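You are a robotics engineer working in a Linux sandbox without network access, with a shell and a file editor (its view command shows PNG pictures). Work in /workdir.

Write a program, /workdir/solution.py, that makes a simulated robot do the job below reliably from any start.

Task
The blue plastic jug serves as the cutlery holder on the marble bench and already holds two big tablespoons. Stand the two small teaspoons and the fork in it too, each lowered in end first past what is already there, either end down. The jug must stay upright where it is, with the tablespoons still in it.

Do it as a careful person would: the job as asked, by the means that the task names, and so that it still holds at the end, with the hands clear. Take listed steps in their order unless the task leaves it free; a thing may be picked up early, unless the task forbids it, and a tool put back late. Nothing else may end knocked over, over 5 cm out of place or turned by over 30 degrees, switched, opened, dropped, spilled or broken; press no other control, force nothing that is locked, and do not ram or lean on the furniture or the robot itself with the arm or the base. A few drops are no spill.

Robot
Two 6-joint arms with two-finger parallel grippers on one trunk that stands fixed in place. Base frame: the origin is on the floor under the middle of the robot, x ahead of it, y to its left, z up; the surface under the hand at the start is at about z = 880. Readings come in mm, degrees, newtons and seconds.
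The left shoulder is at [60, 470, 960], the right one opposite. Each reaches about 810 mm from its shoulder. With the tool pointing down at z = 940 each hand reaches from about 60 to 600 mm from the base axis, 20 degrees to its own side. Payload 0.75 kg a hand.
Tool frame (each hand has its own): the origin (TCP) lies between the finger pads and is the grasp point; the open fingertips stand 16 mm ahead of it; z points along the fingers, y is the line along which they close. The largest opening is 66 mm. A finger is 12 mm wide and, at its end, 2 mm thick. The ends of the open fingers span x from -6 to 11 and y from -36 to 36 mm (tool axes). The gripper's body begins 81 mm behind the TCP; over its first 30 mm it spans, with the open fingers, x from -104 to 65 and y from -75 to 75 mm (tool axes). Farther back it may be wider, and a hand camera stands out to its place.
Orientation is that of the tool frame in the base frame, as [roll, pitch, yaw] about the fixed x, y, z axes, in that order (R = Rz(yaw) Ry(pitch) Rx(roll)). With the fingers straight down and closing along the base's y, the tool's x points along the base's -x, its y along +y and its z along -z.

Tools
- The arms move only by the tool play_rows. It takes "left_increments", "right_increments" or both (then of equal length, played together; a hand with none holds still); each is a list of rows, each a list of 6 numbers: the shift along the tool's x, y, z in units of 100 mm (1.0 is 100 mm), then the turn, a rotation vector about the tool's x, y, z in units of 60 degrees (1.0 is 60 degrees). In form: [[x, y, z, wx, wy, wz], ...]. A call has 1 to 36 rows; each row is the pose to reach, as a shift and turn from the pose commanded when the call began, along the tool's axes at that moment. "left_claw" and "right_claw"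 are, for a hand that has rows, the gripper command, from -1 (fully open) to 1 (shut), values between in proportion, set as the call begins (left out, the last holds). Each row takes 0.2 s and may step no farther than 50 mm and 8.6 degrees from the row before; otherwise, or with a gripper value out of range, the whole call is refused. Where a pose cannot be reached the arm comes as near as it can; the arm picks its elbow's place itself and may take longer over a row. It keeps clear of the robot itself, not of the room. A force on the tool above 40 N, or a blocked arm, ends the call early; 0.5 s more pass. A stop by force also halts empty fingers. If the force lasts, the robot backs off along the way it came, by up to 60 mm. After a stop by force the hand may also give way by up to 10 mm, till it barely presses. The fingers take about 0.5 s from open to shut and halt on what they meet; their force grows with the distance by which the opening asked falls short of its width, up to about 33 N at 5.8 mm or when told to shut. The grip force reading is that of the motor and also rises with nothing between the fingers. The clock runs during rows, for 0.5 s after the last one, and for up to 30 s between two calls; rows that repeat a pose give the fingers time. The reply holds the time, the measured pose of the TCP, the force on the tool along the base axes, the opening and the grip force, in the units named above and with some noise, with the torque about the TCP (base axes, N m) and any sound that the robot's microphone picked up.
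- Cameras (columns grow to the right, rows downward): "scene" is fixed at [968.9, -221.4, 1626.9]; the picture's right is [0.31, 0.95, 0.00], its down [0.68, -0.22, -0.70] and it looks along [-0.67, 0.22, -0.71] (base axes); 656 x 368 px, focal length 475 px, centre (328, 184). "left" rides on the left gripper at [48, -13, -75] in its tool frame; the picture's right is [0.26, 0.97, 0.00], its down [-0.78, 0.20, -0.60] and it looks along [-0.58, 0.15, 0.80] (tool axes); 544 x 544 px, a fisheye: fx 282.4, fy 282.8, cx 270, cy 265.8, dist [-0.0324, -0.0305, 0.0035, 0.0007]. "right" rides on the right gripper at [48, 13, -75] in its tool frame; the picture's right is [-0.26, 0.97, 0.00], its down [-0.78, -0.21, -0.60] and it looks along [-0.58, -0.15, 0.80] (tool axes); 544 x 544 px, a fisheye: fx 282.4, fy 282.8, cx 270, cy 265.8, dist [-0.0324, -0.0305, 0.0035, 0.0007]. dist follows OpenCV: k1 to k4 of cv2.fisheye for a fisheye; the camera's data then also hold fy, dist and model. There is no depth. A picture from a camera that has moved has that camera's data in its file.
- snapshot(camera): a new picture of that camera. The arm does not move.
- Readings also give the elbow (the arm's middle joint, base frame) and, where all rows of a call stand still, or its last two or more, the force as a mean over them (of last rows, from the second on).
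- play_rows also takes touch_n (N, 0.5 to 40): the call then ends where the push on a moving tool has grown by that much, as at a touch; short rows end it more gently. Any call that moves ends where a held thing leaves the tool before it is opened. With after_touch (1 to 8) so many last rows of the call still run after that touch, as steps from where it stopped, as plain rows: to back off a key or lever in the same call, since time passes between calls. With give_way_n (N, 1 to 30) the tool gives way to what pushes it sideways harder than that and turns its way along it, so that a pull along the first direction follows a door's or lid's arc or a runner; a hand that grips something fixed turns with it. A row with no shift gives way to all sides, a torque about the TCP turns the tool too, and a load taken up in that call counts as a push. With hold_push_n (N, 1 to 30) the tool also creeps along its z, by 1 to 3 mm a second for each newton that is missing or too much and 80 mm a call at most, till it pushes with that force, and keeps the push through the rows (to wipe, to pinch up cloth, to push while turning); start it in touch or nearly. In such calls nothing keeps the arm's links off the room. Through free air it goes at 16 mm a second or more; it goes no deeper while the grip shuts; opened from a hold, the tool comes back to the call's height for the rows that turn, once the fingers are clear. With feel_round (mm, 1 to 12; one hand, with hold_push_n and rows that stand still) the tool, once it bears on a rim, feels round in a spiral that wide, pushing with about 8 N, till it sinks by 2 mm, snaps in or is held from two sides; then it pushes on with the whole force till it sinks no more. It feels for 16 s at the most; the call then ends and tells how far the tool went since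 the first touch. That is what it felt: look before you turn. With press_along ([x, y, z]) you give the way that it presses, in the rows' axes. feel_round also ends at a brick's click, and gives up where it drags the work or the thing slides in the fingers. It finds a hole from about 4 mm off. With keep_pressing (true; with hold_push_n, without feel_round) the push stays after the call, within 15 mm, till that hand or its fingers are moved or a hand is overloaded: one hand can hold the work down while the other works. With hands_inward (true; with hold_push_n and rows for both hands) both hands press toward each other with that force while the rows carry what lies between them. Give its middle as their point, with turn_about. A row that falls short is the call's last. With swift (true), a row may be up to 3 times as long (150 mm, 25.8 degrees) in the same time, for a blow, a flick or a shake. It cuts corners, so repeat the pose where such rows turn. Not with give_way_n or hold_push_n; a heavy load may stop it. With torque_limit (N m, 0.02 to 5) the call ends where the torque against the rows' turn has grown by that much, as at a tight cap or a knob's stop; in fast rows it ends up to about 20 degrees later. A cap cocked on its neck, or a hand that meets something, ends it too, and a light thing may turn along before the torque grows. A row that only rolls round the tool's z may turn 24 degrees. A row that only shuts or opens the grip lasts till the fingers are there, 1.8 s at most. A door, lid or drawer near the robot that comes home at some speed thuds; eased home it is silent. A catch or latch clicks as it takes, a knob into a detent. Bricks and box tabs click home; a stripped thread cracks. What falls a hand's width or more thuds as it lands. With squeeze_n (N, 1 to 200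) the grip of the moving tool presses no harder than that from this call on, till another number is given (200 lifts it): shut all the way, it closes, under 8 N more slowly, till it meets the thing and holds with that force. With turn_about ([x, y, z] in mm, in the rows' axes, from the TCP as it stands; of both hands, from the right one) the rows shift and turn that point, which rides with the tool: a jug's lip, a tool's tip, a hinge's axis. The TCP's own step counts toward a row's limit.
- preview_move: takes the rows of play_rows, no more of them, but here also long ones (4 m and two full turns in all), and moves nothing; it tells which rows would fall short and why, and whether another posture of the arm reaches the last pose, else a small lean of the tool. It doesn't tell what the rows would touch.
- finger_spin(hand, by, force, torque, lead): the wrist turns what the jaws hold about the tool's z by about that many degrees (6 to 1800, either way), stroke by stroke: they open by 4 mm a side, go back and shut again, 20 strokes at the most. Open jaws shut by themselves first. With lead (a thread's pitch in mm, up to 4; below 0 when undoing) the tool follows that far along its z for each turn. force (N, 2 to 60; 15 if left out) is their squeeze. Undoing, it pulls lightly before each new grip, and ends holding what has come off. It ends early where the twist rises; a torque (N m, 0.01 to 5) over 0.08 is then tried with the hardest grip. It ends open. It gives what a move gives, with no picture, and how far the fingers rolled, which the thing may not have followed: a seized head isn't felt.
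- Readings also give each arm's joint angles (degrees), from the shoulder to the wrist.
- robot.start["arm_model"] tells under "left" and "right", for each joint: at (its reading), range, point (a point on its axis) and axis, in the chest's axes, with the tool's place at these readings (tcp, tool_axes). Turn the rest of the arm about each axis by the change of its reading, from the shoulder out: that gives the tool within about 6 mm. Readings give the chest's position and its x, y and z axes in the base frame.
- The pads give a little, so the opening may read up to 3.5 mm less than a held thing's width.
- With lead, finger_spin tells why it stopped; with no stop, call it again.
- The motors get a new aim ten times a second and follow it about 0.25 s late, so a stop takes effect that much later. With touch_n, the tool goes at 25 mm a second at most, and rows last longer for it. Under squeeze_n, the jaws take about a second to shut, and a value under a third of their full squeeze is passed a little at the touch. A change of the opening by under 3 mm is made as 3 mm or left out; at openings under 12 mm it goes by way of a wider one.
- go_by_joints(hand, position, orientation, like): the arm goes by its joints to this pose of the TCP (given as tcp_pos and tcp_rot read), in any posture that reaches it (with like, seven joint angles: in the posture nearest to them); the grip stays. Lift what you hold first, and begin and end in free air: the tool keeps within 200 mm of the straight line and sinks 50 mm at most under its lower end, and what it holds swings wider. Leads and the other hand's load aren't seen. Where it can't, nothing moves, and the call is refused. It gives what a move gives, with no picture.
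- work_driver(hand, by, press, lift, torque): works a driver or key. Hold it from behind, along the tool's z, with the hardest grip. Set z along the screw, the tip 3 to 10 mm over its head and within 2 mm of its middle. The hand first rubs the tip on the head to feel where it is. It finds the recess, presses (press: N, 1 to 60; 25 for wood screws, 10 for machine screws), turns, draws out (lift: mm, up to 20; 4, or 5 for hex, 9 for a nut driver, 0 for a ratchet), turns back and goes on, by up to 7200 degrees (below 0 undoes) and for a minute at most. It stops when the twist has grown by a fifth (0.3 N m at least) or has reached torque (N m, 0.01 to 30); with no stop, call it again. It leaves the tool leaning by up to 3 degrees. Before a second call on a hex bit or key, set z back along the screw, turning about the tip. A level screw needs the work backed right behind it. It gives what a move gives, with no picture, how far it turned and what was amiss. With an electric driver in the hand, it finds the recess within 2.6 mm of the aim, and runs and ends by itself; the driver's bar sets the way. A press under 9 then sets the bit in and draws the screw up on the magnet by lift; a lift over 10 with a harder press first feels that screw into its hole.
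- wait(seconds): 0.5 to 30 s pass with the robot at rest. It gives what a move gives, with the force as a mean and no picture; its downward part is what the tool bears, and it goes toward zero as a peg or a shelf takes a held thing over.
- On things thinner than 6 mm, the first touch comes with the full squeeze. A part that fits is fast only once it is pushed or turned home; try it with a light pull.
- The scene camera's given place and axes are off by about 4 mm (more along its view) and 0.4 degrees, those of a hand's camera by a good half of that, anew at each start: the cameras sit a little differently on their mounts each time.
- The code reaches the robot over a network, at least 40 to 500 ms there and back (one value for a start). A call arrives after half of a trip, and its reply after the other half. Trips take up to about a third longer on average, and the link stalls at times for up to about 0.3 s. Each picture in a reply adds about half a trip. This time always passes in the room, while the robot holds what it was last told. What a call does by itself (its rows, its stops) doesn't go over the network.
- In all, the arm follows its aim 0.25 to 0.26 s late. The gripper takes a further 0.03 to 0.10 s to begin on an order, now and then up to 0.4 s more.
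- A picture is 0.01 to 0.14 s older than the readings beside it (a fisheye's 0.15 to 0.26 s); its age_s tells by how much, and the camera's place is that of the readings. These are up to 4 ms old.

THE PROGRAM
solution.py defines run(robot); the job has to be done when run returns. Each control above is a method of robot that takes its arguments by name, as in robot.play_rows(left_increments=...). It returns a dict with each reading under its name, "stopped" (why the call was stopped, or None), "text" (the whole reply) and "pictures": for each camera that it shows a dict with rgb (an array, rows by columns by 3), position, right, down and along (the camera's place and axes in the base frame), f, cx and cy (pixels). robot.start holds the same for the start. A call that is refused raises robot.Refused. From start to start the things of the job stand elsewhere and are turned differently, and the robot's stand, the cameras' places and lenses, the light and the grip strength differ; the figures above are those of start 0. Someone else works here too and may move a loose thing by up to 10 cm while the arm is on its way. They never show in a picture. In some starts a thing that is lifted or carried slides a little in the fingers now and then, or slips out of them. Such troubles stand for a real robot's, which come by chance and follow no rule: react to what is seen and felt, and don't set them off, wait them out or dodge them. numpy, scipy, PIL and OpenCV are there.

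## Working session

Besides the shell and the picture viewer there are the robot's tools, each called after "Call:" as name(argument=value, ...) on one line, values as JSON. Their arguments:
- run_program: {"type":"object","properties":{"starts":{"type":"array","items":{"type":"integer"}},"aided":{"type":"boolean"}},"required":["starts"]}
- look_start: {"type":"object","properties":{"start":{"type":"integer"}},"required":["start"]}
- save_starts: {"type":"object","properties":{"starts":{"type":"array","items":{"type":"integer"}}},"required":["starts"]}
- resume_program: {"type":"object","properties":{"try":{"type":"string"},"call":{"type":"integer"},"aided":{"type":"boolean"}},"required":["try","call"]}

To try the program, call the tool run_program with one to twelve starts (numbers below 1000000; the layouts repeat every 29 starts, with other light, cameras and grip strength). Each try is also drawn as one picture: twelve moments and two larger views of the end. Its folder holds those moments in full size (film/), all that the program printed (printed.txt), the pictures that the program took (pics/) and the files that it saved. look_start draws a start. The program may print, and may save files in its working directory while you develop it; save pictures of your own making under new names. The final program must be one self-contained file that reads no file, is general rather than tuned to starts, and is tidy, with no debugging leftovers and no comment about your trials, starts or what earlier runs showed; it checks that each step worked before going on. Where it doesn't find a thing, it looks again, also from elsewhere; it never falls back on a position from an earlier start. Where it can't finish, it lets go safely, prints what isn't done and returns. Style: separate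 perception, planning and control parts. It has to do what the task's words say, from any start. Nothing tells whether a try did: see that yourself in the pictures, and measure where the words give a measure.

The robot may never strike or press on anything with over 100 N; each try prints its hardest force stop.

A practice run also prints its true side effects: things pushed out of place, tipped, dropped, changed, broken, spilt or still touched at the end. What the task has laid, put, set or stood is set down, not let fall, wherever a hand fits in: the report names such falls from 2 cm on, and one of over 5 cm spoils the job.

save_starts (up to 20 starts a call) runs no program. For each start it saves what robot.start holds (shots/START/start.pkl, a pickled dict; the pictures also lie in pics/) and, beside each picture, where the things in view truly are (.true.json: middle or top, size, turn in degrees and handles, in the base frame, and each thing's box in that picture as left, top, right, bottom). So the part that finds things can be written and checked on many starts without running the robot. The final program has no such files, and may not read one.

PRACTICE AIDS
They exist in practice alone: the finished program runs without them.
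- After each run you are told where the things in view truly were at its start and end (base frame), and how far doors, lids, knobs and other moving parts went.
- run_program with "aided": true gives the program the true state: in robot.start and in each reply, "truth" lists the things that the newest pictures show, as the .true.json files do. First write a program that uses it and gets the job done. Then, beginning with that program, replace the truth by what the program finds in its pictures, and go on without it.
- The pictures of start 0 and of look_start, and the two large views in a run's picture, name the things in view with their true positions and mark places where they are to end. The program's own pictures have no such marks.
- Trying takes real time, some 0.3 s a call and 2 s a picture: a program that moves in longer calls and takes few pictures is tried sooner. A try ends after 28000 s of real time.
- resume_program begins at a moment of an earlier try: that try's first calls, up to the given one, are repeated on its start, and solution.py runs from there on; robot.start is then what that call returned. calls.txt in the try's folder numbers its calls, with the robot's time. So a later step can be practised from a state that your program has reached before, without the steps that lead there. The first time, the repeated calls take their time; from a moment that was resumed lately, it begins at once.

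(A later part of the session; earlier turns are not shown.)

```bash
cd /workdir; cat src/c_see2.py src/d_room.py src/f_arm.py
```

```text
def disc(radius):
    return cv2.getStructuringElement(cv2.MORPH_ELLIPSE, (2 * int(round(radius)) + 1,) * 2)


def blueness(view):
    """0 on grey things, about 1 on the jug, whether lit or shaded."""
    red, green, blue = cv2.GaussianBlur(view.rgb, (0, 0), 0.6).transpose(2, 0, 1)
    return np.clip(2.0 * (blue - np.maximum(red, 0.9 * green)) / (blue + 12.0), 0.0, 1.0)


def find_jug(view):
    """Foot of the jug's axis, where both its base and its mouth would lie on blue; None if unseen."""
    blue = cv2.morphologyEx(((blueness(view) > 0.6) * view.usable).astype(np.float32), cv2.MORPH_CLOSE, disc(3))
    cover = 0.0
    for height, radius in ((0.0, JUG_BASE_RADIUS), (JUG_HEIGHT, JUG_RIM_RADIUS)):
        grid = Grid(*WORK_AREA, 2.0, BENCH_Z + height)
        kernel = disc(radius / grid.cell).astype(np.float32)
        cover = cover + cv2.filter2D(view.sample(blue, view.project(grid.points)), -1, kernel / kernel.sum()) / 2
    if cover.max() < 0.6:
        return None
    return np.r_[grid.points[cover > cover.max() - 0.01][:, :2].mean(axis=0), BENCH_Z]


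def blue_excess(view):
    return 0.3 * (view.rgb[..., 2] - view.rgb[..., 0])


def fit_rim(view, near, reach):
    """Fit of the jug's rim within reach of a place, or None if it does not show there."""
    blue = blue_excess(view)
    span = reach + JUG_RIM_RADIUS + 10
    grid = Grid(near - span, near + span, 3.0, near[2])
    fits = []
    for guess in outline_guesses(edge_field(view, blue, grid), grid, JUG_RIM, [0.0], 3):
        fit = OutlineFit(guess, RIM_SPREAD)
        support = fit.add(view, blue, (10.0, 6.0, 3.0, 2.0))
        borne_out = np.nansum(support) > max(10, 0.4 * np.isfinite(support).sum())
        if borne_out and np.linalg.norm(fit.centre - near) < reach:
            fits.append((np.nansum(support), fit))
    return max(fits, key=lambda scored: scored[0])[1] if fits else None


def sector_points(radii, heights):
    """Points at the given radii and heights over the jug's foot, in a row for each sector."""
    return toward(SECTORS)[:, None] * np.reshape(radii, (-1, 1)) + np.multiply.outer(heights, UP)


def sample_sectors(view, rim, image, radii, heights):
    pixels = view.project(rim.centre - JUG_HEIGHT * UP + sector_points(radii, heights), rim.twist)
    return np.where(view.shows(pixels), view.sample(image, pixels), np.nan)


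def paleness(view):
    red, _, blue = cv2.GaussianBlur(view.rgb, (0, 0), 0.6).transpose(2, 0, 1)
    return red / (blue + 30)


def stem_sectors(view, rim):
    """Sectors where something pale runs from inside the jug across its rim."""
    pale = sample_sectors(view, rim, paleness(view), np.arange(44.0, 57.0, 2.0), JUG_HEIGHT)
    pale = np.nan_to_num(pale - np.nanmedian(pale, axis=0))
    return (maximum_filter1d(pale, 3, axis=0, mode="wrap") > 0.13).all(axis=1)


def occupied_sectors(view, rim):
    """Sectors where a pale handle leans toward the jug's wall, whether or not it reaches the rim."""
    pale = np.nan_to_num(sample_sectors(view, rim, paleness(view), np.linspace(38, 49, 7), np.linspace(88, 118, 7)))
    ridge = pale - (np.roll(pale, 5, axis=0) + np.roll(pale, -5, axis=0)) / 2
    return np.median(maximum_filter1d(ridge, 3, axis=0, mode="wrap"), axis=1) > 0.13


def new_side(before, after, expected):
    """The side nearest to the expected one that has become occupied, or None."""
    fresh = SECTORS[after & ~maximum_filter1d(before, 7, mode="wrap")]
    if len(fresh) < 2:
        return None
    nearest = fresh[np.abs(wrap(fresh - expected)).argmin()]
    offsets = wrap(fresh - nearest)
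    return nearest + offsets[np.abs(offsets) < 25].mean()


def handle_sectors(view, rim):
    """Sectors where the blue of a handle shows beside the jug."""
    blue = (blueness(view) > 0.7).astype(np.float32)
    body = sector_points([JUG_RIM_RADIUS + 5, JUG_BASE_RADIUS + 10], [0.0, -JUG_HEIGHT]).reshape(-1, 3)
    cv2.fillConvexPoly(blue, cv2.convexHull(view.project(rim.centre + body, rim.twist).astype(np.int32)), 0.0)
    shown = np.nansum(sample_sectors(view, rim, blue, *JUG_HANDLE.T), axis=1)
    return shown > max(3.0, 0.8 * shown.max())


def pale_contrast(view, points):
    """How much paler the outline round some points is than the blue about it."""
    outline = cv2.convexHull(np.round(8 * view.project(points)).astype(np.int32))
    zones = np.zeros_like(view.usable)
    cv2.polylines(zones, [outline], True, 1, 6, shift=3)
    cv2.fillConvexPoly(zones, outline, 2, shift=3)
    around, inside = (view.rgb[..., 0][zones * view.usable == zone] for zone in (1, 2))
    if min(len(around), len(inside)) < 25:
        return 0.0
    return (inside.mean() - around.mean()) * min(1.0, np.sqrt(len(inside) / 90))


def find_pivot(view, pose, hold):
    """By how much a teaspoon held over the jug has turned about the pinch; 0 if its bowl does not show."""
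    contrast, pitch = max((pale_contrast(view, hold.pivoted(pitch, yaw).place(pose, TEASPOON_BOWL)), pitch)
                          for pitch, yaw in product(range(-10, 21), range(-5, 6)))
    return pitch if contrast > 15 else 0.0


def bare_bench(view, grid):
    """Cells where the view shows plain marble; veins and cutlery, thin and bright, count as such."""
    pixels = view.project(grid.points)
    seen = view.shows(pixels)
    rgb = view.sample(cv2.GaussianBlur(view.rgb, (0, 0), 1.0), pixels) + 8.0
    light = rgb.mean(axis=2)
    tint = cv2.GaussianBlur(np.dstack([rgb[..., 0] - rgb[..., 2], 2 * rgb[..., 1] - rgb[..., 0] - rgb[..., 2]])
                            / light[..., None], (0, 0), 1.0)
    likely = seen & (light > 0.75 * np.percentile(light[seen], 75)) & (np.abs(tint).max(axis=2) < 0.3)
    if likely.sum() < 500:
        return np.zeros_like(seen)
    off_tint = np.abs(tint - np.median(tint[likely], axis=0)) / [0.13, 0.055]
    level = np.log(cv2.morphologyEx(light, cv2.MORPH_OPEN, disc(16 / grid.cell)))
    step = np.hypot(*np.gradient(cv2.GaussianBlur(level, (0, 0), 0.8))) / grid.cell
    bare = seen & (off_tint.max(axis=2) < 1) & (light > 0.5 * np.median(light[likely])) & (step < 0.022)
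    bare = cv2.morphologyEx(bare.astype(np.uint8), cv2.MORPH_OPEN, disc(14 / grid.cell))
    count, label, stats, _ = cv2.connectedComponentsWithStats(bare)
    return (bare > 0) & (stats[:, cv2.CC_STAT_AREA] * grid.cell ** 2 > 9000)[label]


def crowding(apart):
    """What it costs to lean two pieces toward sides that are this far apart."""
    return 8 * shortfall(np.abs(wrap(apart)), 75, 0)


class Jug:
    """The jug as an obstacle.  Until it has been looked into, every sector counts as taken."""

    FIELD_LOW, FIELD_SHAPE, FIELD_CELL = np.array([-171.0, -171.0, 0.0]), (115, 115, 92), 3.0

    def __init__(self, foot):
        self.foot, self.added, self.taken_sides = foot, [], []
        self.occupied = np.ones(len(SECTORS), bool)
        self.set_sectors(self.occupied, self.occupied)

    @property
    def rim(self):
        return self.foot + JUG_HEIGHT * UP

    def set_sectors(self, stems, handle):
        """A stem stands for a tablespoon, steep or slanting; where no handle showed, the stems hide it."""
        self.stems, self.handle = stems, handle
        outline = np.concatenate([np.linspace(a, b, 5) for a, b in zip(JUG_HANDLE, JUG_HANDLE[1:])])
        points = [sector_points(*(outline + [out, 0]).T)[handle if handle.any() else stems] + UP * up
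                  for out in (-3, 4) for up in (-3, 4)]
        for foot_radius, across in product(np.arange(-12.0, 30.0, 6.0), np.arange(-18.0, 19.0, 3.0)):
            run = np.array([JUG_RIM_RADIUS - 5 - foot_radius, JUG_HEIGHT])
            along = np.arange(0, TABLESPOON_LENGTH, 3.0)
            along = along[(across == 0) | (np.hypot((along - 30) / 30, across / 19) < 1)]
            line = [foot_radius, JUG_FLOOR] + np.outer(along, run / np.linalg.norm(run))
            points.append((sector_points(*line.T) + across * toward(SECTORS + 90)[:, None])[stems])
        points = np.concatenate([part.reshape(-1, 3) for part in points + self.added])
        free = np.ones(self.FIELD_SHAPE, bool)
        free[tuple(np.round((points - self.FIELD_LOW) / self.FIELD_CELL).astype(int).T)] = False
        self.field = (distance_transform_edt(free) * self.FIELD_CELL - 2.0).astype(np.float32)

    def add(self, points):
        """Count in a piece that now stands in the jug, given by points over its foot."""
        self.added.append(points)
        self.taken_sides.append(heading_of(points[points[:, 2].argmax()]))
        self.set_sectors(self.stems, self.handle)

    def replace_last(self, points):
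        del self.added[-1], self.taken_sides[-1]
        self.add(points)

    def side_costs(self, sides):
        """What it costs to lean a piece toward these sides, for the nearness of those that are taken."""
        to_stems = np.abs(wrap(sides[:, None] - SECTORS[self.stems])).min(axis=1, initial=180.0)
        return 4 * shortfall(to_stems, 85, 30) + sum(crowding(sides - taken) for taken in self.taken_sides)

    def wall_distance(self, points):
        radius, height = level_distance(points, self.foot), points[..., 2] - self.foot[2]
        wall_height = np.clip(height, 0, JUG_HEIGHT)
        wall_radius = np.interp(wall_height, [0, JUG_HEIGHT], [JUG_BASE_RADIUS, JUG_RIM_RADIUS]) - JUG_WALL / 2
        return np.hypot(radius - wall_radius, height - wall_height) - JUG_WALL / 2

    def cutlery_distance(self, points):
        """Distance to what stands in the jug, and to its handle."""
        index = np.moveaxis((points - self.foot - self.FIELD_LOW) / self.FIELD_CELL, -1, 0)
        return map_coordinates(self.field, index, order=1, cval=1000.0)

    def distance(self, points):
        return np.minimum(self.wall_distance(points), self.cutlery_distance(points))


class Room:
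    """What is known of the bench: where it is bare, the jug, and the pieces that lie about."""

    def __init__(self):
        self.grid = Grid(*WORK_AREA, 3.0, BENCH_Z)
        self.votes = np.zeros(self.grid.points.shape[:2])
        self.jug, self.pieces = None, []
        self.front_edge = WORK_AREA[0][0]
        self.to_clutter = np.full(self.votes.shape, 1000.0)

    def take_in(self, view):
        """Let one more view vote on where the bench is bare; where the jug's blue hides it, it has no say."""
        pixels = view.project(self.grid.points)
        hidden = view.sample(cv2.dilate((blueness(view) > 0.6).astype(np.uint8), disc(4)), pixels) > 0
        seen, bare = view.shows(pixels) & ~hidden, bare_bench(view, self.grid)
        first_view = not self.votes.any()
        self.votes += np.where(bare, 1.0, -1.0) * seen * (1.0 if view.on_hand else 0.6)
        if view.on_hand or first_view:
            self._find_front_edge(view, seen, bare)
        self.update_clutter()

    def _find_front_edge(self, view, seen, bare):
        first, columns = bare.argmax(axis=0), np.arange(bare.shape[1])
        edge = self.grid.points[first, columns]
        valid = (first > 5) & seen[first - 5, columns] & ((self.votes > 0).argmax(axis=0) > first - 25)
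        if view.on_hand:
            valid &= np.abs(edge[:, 1] - view.position[1]) < 200
        if valid.sum() > 30:
            self.front_edge = np.median(edge[valid, 0])

    def note_jug(self, foot):
        if foot is not None and self.jug is None:
            self.jug = Jug(foot)
        elif foot is not None:
            self.jug.foot = foot

    def note_pieces(self, seen, around, within=100.0):
        """Replace the pieces known near a place, and earlier sightings of the same ones, by those seen now."""
        self.pieces = seen + [old for old in self.pieces if level_distance(old.centre, around) > within
                              and all(np.median(new.distance(old.spine())) > 30 for new in seen)]
        self.update_clutter()

    def may_hold(self, piece):
        """Whether a piece could lie there: on the bench, mostly on bare marble, and not under the jug."""
        spine = piece.spine()
        return (self.to_front_edge(piece.centre) > -20 and np.median(self.grid.read(self.to_clutter, spine)) > -25
                and (self.jug is None or piece.distance(self.jug.foot) > JUG_BASE_RADIUS - 10))

    def sweep(self):
        """Places from which the whole bench within reach is seen, row by row."""
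        (_, right), (far, left) = REACHED_AREA
        rows = np.arange(self.front_edge + 90, far - 40, 160)
        sides = np.linspace(left - 80, right + 80, 7)
        return [np.array([x, y, BENCH_Z]) for row, x in enumerate(rows) for y in sides[::(-1) ** row]]

    def update_clutter(self):
        points = self.grid.points
        known = (self.votes > 0) | (self.to_front_edge(points) < 30)
        for piece in self.pieces:
            known |= piece.distance(points) < 35
        if self.jug is not None:
            known |= level_distance(points, self.jug.foot) < JUG_HANDLE_REACH
        self.to_clutter = (distance_transform_edt(known) - distance_transform_edt(~known)) * self.grid.cell

    def to_front_edge(self, points):
        return points[..., 0] - self.front_edge

    def clutter_distance(self, points):
        out, over = self.grid.read(self.to_clutter, points), points[..., 2] - BENCH_Z - CLUTTER_HEIGHT
        return np.hypot(np.maximum(out, 0), np.maximum(over, 0)) + np.minimum(np.maximum(out, over), 0)

    def things_distance(self, points):
        distance = self.clutter_distance(points)
        return distance if self.jug is None else np.minimum(distance, self.jug.distance(points))

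    def distance(self, points):
        return np.minimum(self.things_distance(points), points[..., 2] - BENCH_Z)

    def pieces_distance(self, points, besides):
        over = np.maximum(points[..., 2] - BENCH_Z - 2 * PIECE_Z, 0)
        distance = np.full(over.shape, 1000.0)
        for piece in self.pieces:
            if piece is not besides:
                distance = np.minimum(distance, np.hypot(np.maximum(piece.distance(points) - 12, 0), over))
        return distance


# ----------------------------------------------------------------------------------------------
# Planning
# ----------------------------------------------------------------------------------------------

FULL_OPENING = 66.0
GRASP_OPENING = 36.0
ROLLED_OPENING = 16.0
RELEASE_OPENING = 22.0
END_GRIPS = {"teaspoon": [(19.0, 0.0)], "fork": [(68.0, 0.0), (118.0, 180.0)]}
LOOK_HEIGHTS = (100.0, 45.0)
CAMERA_FROM_TIP = np.array([44.0, 0.0, -91.0])
ENTRY_HEIGHT = 150.0
CHECKED_HEIGHTS = (2.0, 15.0, 30.0, 50.0, 75.0, 110.0, ENTRY_HEIGHT)
DESCENT_STOPS = (ENTRY_HEIGHT, 110.0, 75.0, 45.0, 26.0)
MIN_WRIST_BEND = 8.0
FINGERTIP_BALLS = 16

# How a piece may stand when it is let go: its foot's distance from the jug's axis, its lean, a cost.
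STANCES = {"teaspoon": [(13, 14.5, 0.3), (17, 12.5, 0.0), (21, 10.5, 0.3), (24, 9, 0.8), (27, 7, 1.8), (21, 8, 1.5)],
           "fork": [(12, 13, 0.2), (17, 10, 0.0), (22, 8, 0.2), (26, 7, 0.5), (22, 6, 1.2)]}

# Weight, wanted gap and needed gap for the fingertips, the rest of the hand and the piece.
WALL_MARGINS = ((4, 8, 1), (4, 14, 2), (4, 8, 1))
CUTLERY_MARGINS = ((2, 5, -3), (4, 14, -2), (8, 7, -7))


class Kinematics:
    """One arm's geometry.  Joint vectors leave out the idle third reading and may be stacks."""

    def __init__(self, start, hand):
        model = start["arm_model"][hand]
        points = np.array([*model["point"], model["tcp"]]) + start["chest position"]
        self.shoulder = points[1]
        self.sense = np.sign(model["axis"][0][2])
        self.limits = np.delete(np.array(model["range"], float), 2, axis=0)
        self.limits[4, 0] = MIN_WRIST_BEND
        links = np.diff(points[[1, 3, 5, -1]], axis=0)
        self.lengths = np.linalg.norm(links, axis=1)
        upper_arm = rot_z(-self.sense * model["at"][0]) @ links[0]
        self.crook = np.degrees(np.arctan2(upper_arm[0], upper_arm[2])) - model["at"][1]

    def chain(self, joints):
        """Elbow, wrist and the tool's pose."""
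        q = np.moveaxis(joints, -1, 0)
        base = rot_z(self.sense * q[0])
        forearm = base @ rot_y(q[1] + q[2])
        axes = forearm @ rot_z(self.sense * q[3]) @ rot_y(q[4]) @ rot_z(self.sense * q[5])
        elbow = self.shoulder + (base @ rot_y(q[1] + self.crook))[..., 2] * self.lengths[0]
        wrist = elbow + forearm[..., 2] * self.lengths[1]
        return elbow, wrist, Pose(wrist + axes[..., 2] * self.lengths[2], axes)

    def pose(self, joints):
        return self.chain(joints)[2]

    def solve(self, pose):
        """Joints for a pose with the elbow up and the wrist bent forward; NaN where out of reach."""
        upper, fore, hand = self.lengths
        wrist = pose.position - pose.axes[..., 2] * hand - self.shoulder
        cosine = (np.sum(wrist ** 2, axis=-1) - upper ** 2 - fore ** 2) / (2 * upper * fore)
        elbow = np.arccos(np.where(np.abs(cosine) <= 1, cosine, np.nan))
        pitch = (np.arctan2(np.hypot(wrist[..., 0], wrist[..., 1]), wrist[..., 2])
                 - np.arctan2(fore * np.sin(elbow), upper + fore * cosine))
        base, pitch, elbow = heading_of(wrist), np.degrees(pitch), np.degrees(elbow)
        rest = transposed(rot_z(base) @ rot_y(pitch + elbow)) @ pose.axes
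        return np.stack([self.sense * base, pitch - self.crook, elbow + self.crook,
                         self.sense * heading_of(rest[..., 2]),
                         np.degrees(np.arccos(np.clip(rest[..., 2, 2], -1, 1))),
                         self.sense * heading_of(rest[..., 2, :] * [-1, 1, 1])], -1)

    def slack(self, joints):
        """Degrees to the nearest joint limit, the stretched elbow or the straight wrist."""
        room = np.minimum(joints - self.limits[:, 0], self.limits[:, 1] - joints).min(axis=-1)
        return np.nan_to_num(np.minimum(room, joints[..., 2] - self.crook - 8.0), nan=-180.0)

    def line(self, start, goal, step):
        """Joints along the straight way between two poses."""
        swing = turn_vector(goal.axes @ start.axes.T)
        count = max(np.linalg.norm(goal.position - start.position) / step, np.linalg.norm(swing) / 4.0)
        share = np.linspace(0, 1, int(count) + 2)[1:, None]
        return self.solve(Pose(start.position + share * (goal.position - start.position),
                               turn(share * swing) @ start.axes))


def box_balls(low, high, radius):
    """Balls (centre, radius) that fill a box."""
    spans = [np.linspace(a + radius, b - radius, int(np.ceil((b - a) / (1.8 * radius) - 0.15)))
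             for a, b in zip(low, high)]
    centres = np.column_stack(combinations(*spans))
    return np.c_[centres, np.full(len(centres), radius * 1.15)]


@lru_cache
def gripper_balls(camera_side, opening):
    """The gripper as balls in tool axes, the fingertips first."""
    balls = []
    for z, side in product((14, 8, 1, -7, -16, -26, -37, -49, -62, -72), (-1, 1)):
        edges = finger_corners(np.array([z]), opening, side).reshape(2, 2, 3)
        radius = max(abs(edges[0, 1, 1] - edges[0, 0, 1]) / 2, 2.0)
        balls.extend(np.c_[edges.mean(axis=1) + [[radius, 0, 0], [-radius, 0, 0]], [1.15 * radius] * 2])
    return np.concatenate([balls, box_balls((-24, -75, -111), (24, 75, -81), 14),
                           box_balls((-110, -21, -143), (-56, 21, -97), 12),
                           box_balls((-60, -21, -115), (-24, 21, -86), 10),
                           box_balls((28, 13 * camera_side - 11, -112), (65, 13 * camera_side + 11, -75), 9),
                           [(0, 0, -130, 42), (-40, 0, -135, 28), (0, 0, -165, 42), (0, 0, -200, 48)]])


@dataclass
class Hold:
    """A piece in the fingers: its handle's end and its axes, the first toward the head, in tool axes."""
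    grasp: "Grasp"
    end: np.ndarray
    axes: np.ndarray

    @property
    def shape(self):
        return self.grasp.shape

    def at(self, from_handle_end):
        return self.end + np.asarray(from_handle_end, float)[..., None] * self.axes[:, 0]

    @property
    def foot(self):
        """The end that the fingers lean toward."""
        return self.at(0.0 if self.grasp.spin else self.shape.solid_length)

    def pivoted(self, pitch, yaw=0.0):
        """The hold once the piece has turned about the pinch."""
        pinch, swing = self.at(self.grasp.from_end), rot_y(pitch) @ rot_x(yaw)
        return Hold(self.grasp, pinch + swing @ (self.end - pinch), swing @ self.axes)

    def place(self, pose, piece_points):
        return pose.place(self.end + piece_points @ self.axes.T)

    def balls(self):
        """The piece as small balls round its outline."""
        outline = self.shape.points[::4] + [self.shape.length / 2, 0, 0]
        outline[:, 0] = np.minimum(outline[:, 0], self.shape.solid_length - 3)
        outline[:, 1] -= np.clip(outline[:, 1], -3, 3)
        return np.c_[self.end + outline @ self.axes.T, np.full(len(outline), 3.0)]


@dataclass
class Body:
    """An arm with its gripper at some opening and perhaps a piece in it."""
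    kinematics: Kinematics
    camera: np.ndarray
    opening: float = FULL_OPENING
    hold: Hold = None

    def balls(self, joints):
        """Centres and radii of the balls that make up the hand, what it holds and the forearm."""
        elbow, wrist, pose = self.kinematics.chain(joints)
        hand = gripper_balls(np.sign(self.camera[1]), round(self.opening))
        if self.hold is not None:
            hand = np.r_[hand, self.hold.balls()]
        forearm = wrist[..., None, :] + np.linspace(0, 1, 6)[:, None] * (elbow - wrist)[..., None, :]
        return np.concatenate([pose.place(hand[:, :3]), forearm], axis=-2), np.r_[hand[:, 3], [45.0] * 6]

    def gaps(self, joints, distance):
        """Each ball's gap to the things that a distance function describes."""
        centres, radii = self.balls(np.nan_to_num(joints))
        return distance(centres) - radii

    def clearance(self, joints, distance):
        return self.gaps(joints, distance).min(axis=-1)
```

```bash
cd /workdir; cat src/g_route.py src/h_grasp.py
```

```text
def joint_path(kinematics, corners, step):
    """Joint vectors along straight legs in joint space, `step` mm or a few degrees apart."""
    path = []
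    for start, goal in zip(corners, corners[1:]):
        trace = kinematics.pose(np.linspace(start, goal, 33))
        shift = np.linalg.norm(np.diff(trace.position, axis=0), axis=1).max()
        swing = np.linalg.norm(turn_vector(trace.axes[1:] @ transposed(trace.axes[:-1])), axis=1).max()
        count = 32 * max(shift / step, swing / 5.0, np.abs(goal - start).max() / 32 / 7.0)
        path.extend(np.linspace(start, goal, int(count) + 2)[1:] if count > 0.01 else [])
    return np.array(path or [corners[-1]])


def within_row_limits(kinematics, path):
    """The path from its second posture on, with steps that are too long for one row divided up."""
    poses = kinematics.pose(path)
    shift = np.linalg.norm(np.diff(poses.position, axis=0), axis=1)
    swing = np.linalg.norm(turn_vector(poses.axes[1:] @ transposed(poses.axes[:-1])), axis=1)
    parts = np.maximum(shift / 42.0, swing / 7.5).astype(int) + 1
    return np.concatenate([np.linspace(a, b, count + 1)[1:] for a, b, count in zip(path, path[1:], parts)])


def plan_route(body, room, start, goal):
    """Corners of a clear way between two postures that keeps a load over the bench, or None."""
    kinematics = body.kinematics

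    def raised(joints):
        pose = kinematics.pose(joints)
        options = np.r_[kinematics.solve(pose.shifted(np.outer([50, 110, 180], UP))),
                        joints - np.outer([12, 26], [0, 1, 0, 0, 0, 0])]
        return [joints, *options[kinematics.slack(options) > 1]]

    def leg(a, b):
        joints = np.linspace(a, b, int(np.abs(b - a).max() / 3) + 3)
        pose = kinematics.pose(joints)
        gap = body.clearance(joints, room.distance)
        trouble = (np.maximum(45 - gap, 0) / 8) ** 2
        if body.hold is not None:
            load = pose.place(body.hold.at([body.hold.shape.length / 2]))[:, 0]
            trouble += np.maximum(60 - room.to_front_edge(load), 0) / 15
        length = np.linalg.norm(np.diff(pose.position, axis=0), axis=1).sum() + np.abs(b - a).max()
        return np.array([length * (1 + trouble.mean()), gap.min()])

    least = min(15.0, *(body.clearance(np.array([start, goal]), room.distance) - 4))
    firsts, lasts = [(a, leg(start, a)) for a in raised(start)], [(b, leg(b, goal)) for b in raised(goal)]
    routes = []
    for (a, first), (b, last) in product(firsts, lasts):
        costs, gaps = np.transpose([first, leg(a, b), last])
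        if gaps.min() >= least:
            routes.append((costs.sum(), [start, a, b, goal]))
    return min(routes, key=lambda route: route[0])[1] if routes else None


def full_costs(costs, check, margin=0.0):
    """Costs with the part that `check` works out, for the options that may come within a margin of the best."""
    order = np.argsort(costs)
    order = order[np.isfinite(costs[order])]
    total = np.full(len(costs), np.inf)
    for first in range(0, len(order), 100):
        batch = order[first:first + 100]
        if costs[batch[0]] > total.min() + margin:
            break
        total[batch] = costs[batch] + check(batch)
    return total


def cheapest(costs, check):
    """Cost and index of the best option, or None; `check` gives the part that is dear to work out."""
    total = full_costs(costs, check)
    return (total.min(), total.argmin()) if np.isfinite(total).any() else None


def forbid(condition):
    return np.where(condition, np.inf, 0.0)


def largest_step(joints):
    """For each of a stack of joint paths, the most that a joint turns in one step."""
    return np.abs(np.diff(joints, axis=1)).max(axis=(1, 2))


def shortfall(value, wanted, needed):
    """Cost that is 0 from the wanted value on, grows to 1 at the needed one and is endless below."""
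    return (np.maximum(wanted - value, 0) / (wanted - needed)) ** 2 + forbid(~(value >= needed))


def plan_look(body, room, start, target, eyes, eye_costs, aim_angles, travel_cost=1 / 150):
    """Cost and joints of the best posture to view a target from one of the given camera places.

    The aim angle is how far from the tool's z, toward the fingers, the target is to show.  With a
    piece in the fingers it is also to show off to the side, where the piece does not hide it.
    """
    eye, heading, aim = combinations(range(len(eyes)), np.arange(0, 360, 15), aim_angles)
    eye = eye.astype(int)
    sight = (target - eyes) / np.linalg.norm(target - eyes, axis=1, keepdims=True)
    tilt = np.cross(-UP, sight)
    tilt *= np.degrees(1 / np.sinc(np.arccos(np.clip(-sight[:, 2:], -1, 1)) / np.pi))
    aside = 0.0 if body.hold is None else 15.0 * np.sign(body.camera[1])
    axes = turn(tilt)[eye] @ leaning_tool(heading, 0.0) @ rot_x(aside) @ rot_y(aim)
    joints = body.kinematics.solve(Pose.putting(body.camera, eyes[eye], axes))
    costs = (np.asarray(eye_costs)[eye] + shortfall(body.kinematics.slack(joints), 20, 4)
             + np.nan_to_num(np.abs(joints - start).max(axis=1)) * travel_cost)
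    best = cheapest(costs, lambda batch: 2 * shortfall(body.clearance(joints[batch], room.distance), 45, 18))
    return best and (best[0], joints[best[1]])


def plan_bench_look(body, room, start, target, slant=0.0):
    """A look down on a place of the bench, from about `slant` to one side, that the jug does not hide."""
    side, out, height = combinations(np.arange(0, 360, 45), (60, 120, 170), (235, 280))
    eyes = target + np.r_[[235 * UP, 280 * UP], toward(side) * out[:, None] + np.outer(height, UP)]
    costs = ((level_distance(eyes, target) - slant) / 120) ** 2 + (eyes[:, 2] - BENCH_Z - 235) / 150
    if room.jug is not None:
        rays = target + np.linspace(0.1, 0.8, 15)[:, None, None] * (eyes - target)
        costs += 3 * shortfall(room.jug.distance(rays).min(axis=0), 50, -5)
    return plan_look(body, room, start, target, eyes, costs, (8.0, 18.0))


def plan_jug_look(body, room, start, sideways_cost, travel_cost=1 / 150):
    """A look into the jug; the cost given is that of a camera 70 mm off its axis."""
    side, out, height = combinations(np.arange(0, 360, 30), (15, 45, 75, 110, 150), (180, 210, 240, 275))
    eyes = room.jug.rim + toward(side) * out[:, None] + np.outer(height, UP)
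    costs = sideways_cost * (out / 70) ** 2 + (height - 180) / 250
    return plan_look(body, room, start, room.jug.rim, eyes, costs, (5.0,), travel_cost)


@dataclass(frozen=True)
class Grasp:
    """A pinch by the edges, so far from the handle's end, with the tool leaning along the piece."""
    shape: Shape
    from_end: float
    lean: float
    spin: float = 0.0
    roll: float = 0.0

    def pose(self, centre, heading):
        """The tool's pose with the fingertips on the bench, for a piece that lies there."""
        tip = np.array([4.0 + np.clip(0.4 * self.lean, -7, 7), 0.0, 16.0])
        at = centre + (self.from_end - self.shape.length / 2) * toward(heading) - PIECE_Z * UP
        return Pose.putting(tip, at, rot_z(heading) @ rot_x(self.roll) @ leaning_tool(self.spin, self.lean))

    def look_pose(self, centre, heading, height):
        """A pose on the way there, set back so that the camera sees the piece's near end too."""
        tail = self.shape.length - self.from_end if self.spin else self.from_end
        camera = leaning_tool(0.0, self.lean) @ CAMERA_FROM_TIP
        back = tail + 15 + camera[0] + (height + camera[2]) * np.tan(np.radians(self.lean - 15))
        return self.pose(centre, heading).shifted(height * UP - max(back, 0) * toward(heading + self.spin))

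    def hold(self):
        pose = self.pose(np.array([self.shape.length / 2, 0.0, 0.0]), 0.0)
        return Hold(self, -pose.position @ pose.axes, pose.axes.T)


def end_grasps(shape):
    """Grasps that leave the piece sticking out ahead of the fingers."""
    return [Grasp(shape, from_end, lean, spin)
            for from_end, spin in END_GRIPS[shape.name] for lean in (48.0, 43.0, 37.0)]


def middle_grasps(shape):
    """Grasps for moving a piece about on the bench, each with a cost for being askew."""
    options = product((0.52, 0.35), (0, 15, -15, 30, -30, 42), (0, 180), (0, 15, -15))
    return [((lean / 35) ** 2 + (0.52 - share) * 5 + abs(roll) / 6, Grasp(shape, share * shape.length, lean, spin, roll))
            for share, lean, spin, roll in options]


def grasp_costs(body, room, grasp, centres, headings, besides):
    """For pieces lying at the given places: the cost of reach, and a function for that of clearance."""
    pose = grasp.pose(centres, headings)
    way = [pose.shifted(-10 * UP), pose.shifted(45 * UP),
           *(grasp.look_pose(centres, headings, height) for height in LOOK_HEIGHTS[::-1])]
    joints = np.stack([body.kinematics.solve(stop) for stop in way], 1)
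    costs = (shortfall(body.kinematics.slack(joints).min(axis=1), 16, 4)
             + shortfall(room.to_front_edge(pose.position), 30, 8)
             + forbid(~(largest_step(joints) < 45)))
    empty = replace(body, opening=GRASP_OPENING, hold=None)

    def clearance_costs(batch):
        low = body.kinematics.solve(pose[batch])
        stops = np.concatenate([low[:, None], joints[batch, 1:]], 1)
        return (3 * shortfall(empty.clearance(stops, room.jug.distance).min(axis=1), 30, 5)
                + 4 * shortfall(empty.clearance(stops, room.clutter_distance).min(axis=1), 25, -20)
                + 2 * shortfall(empty.clearance(low, partial(room.pieces_distance, besides=besides)), 15, 0))

    return costs, clearance_costs


def grasp_cost(body, room, grasp, piece):
    best = cheapest(*grasp_costs(body, room, grasp, piece.centre[None], np.array([piece.heading]), piece))
    return best[0] if best else np.inf


def free_spots(room, shape, besides):
    """Centres, headings and costs of places where a piece could be laid down."""
    x, y, headings = combinations(*(np.arange(low, high, 30) for low, high in zip(*WORK_AREA)),
                                  np.arange(0, 360, 15))
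    centres = np.c_[x, y, np.full(len(x), BENCH_Z + PIECE_Z)]
    spines = centres[:, None] + np.linspace(-0.5, 0.5, 5)[:, None] * shape.length * toward(headings)[:, None]
    gaps = np.min([room.things_distance(spines), room.pieces_distance(spines, besides),
                   room.to_front_edge(spines)], axis=(0, 2))
    costs = shortfall(gaps, 70, 35) + forbid(room.grid.read(room.votes, spines).min(axis=1) < 0.3)
    if room.jug is not None:
        costs += forbid(level_distance(centres, room.jug.foot) < JUG_HANDLE_REACH)
    free = np.isfinite(costs)
    return centres[free], headings[free], costs[free]


def plan_spot(room, piece, uses):
    """Cost and place of the best free spot near a piece that suits all the given (body, grasp) pairs."""
    centres, headings, costs = free_spots(room, piece.shape, piece)
    if not len(costs):
        return None
    costs = costs + level_distance(centres, piece.centre) / 300 + np.abs(wrap(headings - piece.heading)) / 360
    parts = [grasp_costs(body, room, grasp, centres, headings, piece) for body, grasp in uses]
    best = cheapest(costs + 2 * sum(reach for reach, _ in parts),
                    lambda batch: sum(check(batch) for _, check in parts))
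    return best and (best[0], Piece(piece.shape, centres[best[1]], headings[best[1]]))


def way_out(pose):
    """The two poses by which open fingers leave a piece that stands in the jug."""
    back = pose.shifted(-25 * pose.axes[..., 2])
    return back, back.shifted(50 * UP)


@dataclass
class Placing:
    """How a held piece goes into the jug; the fields may be stacks.

    Its foot comes straight down on a place over the jug's foot.  The tool ends with the given axes;
    higher up it is swung from them, which spares the arm some reach.
    """
    foot: np.ndarray
    axes: np.ndarray
    swing: np.ndarray
    side: float
    cost: float

    def __getitem__(self, index):
        return Placing(self.foot[index], self.axes[index], self.swing[index], self.side[index], self.cost[index])

    def pose(self, hold, jug_foot, above):
        above = np.asarray(above, float)[..., None]
        swing = np.interp(above, [50, ENTRY_HEIGHT], [0, 1]) * self.swing
        return Pose.putting(hold.foot, jug_foot + self.foot + above * UP, turn(swing) @ self.axes)

    def joints(self, body, rim, above, twist=np.zeros(3)):
        """Joints for these heights, making up for as much of the tool's twist as the arm can."""
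        pose = self.pose(body.hold, rim - JUG_HEIGHT * UP, above)
        ways = [body.kinematics.solve(pose.untwisted(share * twist)) for share in (1.0, 0.5, 0.0)]
        return max(ways, key=lambda joints: min(body.kinematics.slack(joints).min(), 0.0))

    def resting(self, shape, side):
        """Points along the piece once its top has tipped against the wall on that side."""
        rise = min(shape.solid_length, JUG_HEIGHT)
        run = (JUG_RIM_RADIUS - 5) * toward(side) - self.foot * [1, 1, 0] + rise * UP
        along = np.linspace(0, shape.solid_length, 60)[:, None] * run / np.linalg.norm(run)
        return np.concatenate([self.foot + along[:count] + across * toward(side + 90)
                               for across, count in ((0, 60), (-9, 16), (9, 16))])


def placing_options(kinematics, jug, hold):
    """Placings that the arm can reach, each with the swing that suits it best, and their costs so far."""
    stances = np.array(STANCES[hold.shape.name])
    side, stance, spin = combinations(np.arange(0, 360, 10), range(len(stances)), (-40, -25, -12, 0, 12, 25, 40))
    radius, lean, costs = stances[stance.astype(int)].T
    piece_axes = turn(toward(side + 90) * lean[:, None]) @ rot_z(side + spin + 180) @ rot_y(90)
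    options = Placing(toward(side) * radius[:, None] + JUG_FLOOR * UP, piece_axes @ rot_z(hold.grasp.spin) @ hold.axes.T,
                      np.zeros((len(side), 3)), side, costs + (spin / 45) ** 2 + jug.side_costs(side))
    options = options[kinematics.slack(kinematics.solve(options.pose(hold, jug.foot, 0))) > 0]
    back, around = combinations((0, 16, 30), (-30, 0, 30))
    swings = np.outer(back, toward(heading_of(jug.foot - kinematics.shoulder) - 90)) + np.outer(around, UP)
    costs = []
    for swing in swings:
        swung = replace(options, swing=swing)
        joints = np.stack([kinematics.solve(swung.pose(hold, jug.foot, above)) for above in CHECKED_HEIGHTS], 1)
        costs.append(shortfall(kinematics.slack(joints).min(axis=1), 14, 3) + forbid(~(largest_step(joints) < 35))
                     + np.sum((swing / [40, 40, 60]) ** 2))
    no_way_out = kinematics.slack(kinematics.solve(way_out(options.pose(hold, jug.foot, 0))[1])) < 0
    return replace(options, swing=swings[np.argmin(costs, axis=0)], cost=options.cost + np.min(costs, 0) + no_way_out)


def plan_placing(body, room, hold):
    """The best way to lower the piece, leaning so that its top will tip to a free wall; None if there is none."""
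    jug, options = room.jug, placing_options(body.kinematics, room.jug, hold)
    empty, piece = replace(body, opening=RELEASE_OPENING, hold=None), hold.balls()

    def clearance_costs(batch):
        poses = [options[batch].pose(hold, jug.foot, above) for above in CHECKED_HEIGHTS[:-1]]
        joints = np.stack([body.kinematics.solve(pose) for pose in poses], 1)
        hand, radii = empty.balls(joints)
        load = np.stack([pose.place(piece[:, :3]) for pose in poses], 1)
        total = 4 * shortfall(empty.clearance(joints[:, 0], room.clutter_distance), 20, -20)
        for distance, margins in ((jug.wall_distance, WALL_MARGINS), (jug.cutlery_distance, CUTLERY_MARGINS)):
            gaps = (distance(hand) - radii).min(axis=1)
            parts = gaps[:, :FINGERTIP_BALLS], gaps[:, FINGERTIP_BALLS:], distance(load).min(axis=1) - piece[:, 3]
            for part, (weight, wanted, needed) in zip(parts, margins):
                total += weight * shortfall(part.min(axis=1), wanted, needed)
        return total

    costs = full_costs(options.cost, clearance_costs)
    found = np.isfinite(costs)
    if not found.any():
        return None
    options = replace(options, cost=costs)[found]
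    leaving_room = 0.0
    if hold.shape is TEASPOON and not jug.added:
        leaving_room = np.min(options.cost + 1.5 * crowding(options.side - options.side[:, None]), axis=1)
    return options[np.argmin(options.cost + leaving_room)]


@dataclass
class Move:
    """What to do next with a piece: take it this way, and lay it on a spot or, with none, put it in the jug."""
    cost: float
    hand: str
    grasp: Grasp
    spot: Piece = None


def plan_move(bodies, room, piece, restaging_cost, failures):
    """The best move for a piece, or None; `failures` counts the (hand, grasp) pairs that went wrong."""

    def taking_cost(hand, grasp):
        return grasp_cost(bodies[hand], room, grasp, piece) + 1.5 * failures[hand, grasp] ** 2

    placings = {(hand, grasp): plan_placing(body, room, grasp.hold())
                for hand, body in bodies.items() for grasp in end_grasps(piece.shape)}
    placings = {key: placing.cost for key, placing in placings.items() if placing}
    moves = [Move(cost + taking_cost(*key), *key) for key, cost in placings.items()]
    if placings and min(move.cost for move in moves) > min(placings.values()) + restaging_cost:
        finals = {(hand, grasp.spin): (hand, grasp) for hand, grasp in sorted(placings, key=placings.get)[::-1]}
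        for hand, body in bodies.items():
            takes = [(cost + taking_cost(hand, grasp), grasp) for cost, grasp in middle_grasps(piece.shape)]
            for (cost, grasp), final in product(sorted(takes, key=lambda take: take[0])[:5], finals.values()):
                spot = np.isfinite(cost) and plan_spot(room, piece, [(body, grasp), (bodies[final[0]], final[1])])
                if spot:
                    moves.append(Move(cost + spot[0] + placings[final] + restaging_cost, hand, grasp, spot[1]))
    return min((move for move in moves if np.isfinite(move.cost)), key=lambda move: move.cost, default=None)
```

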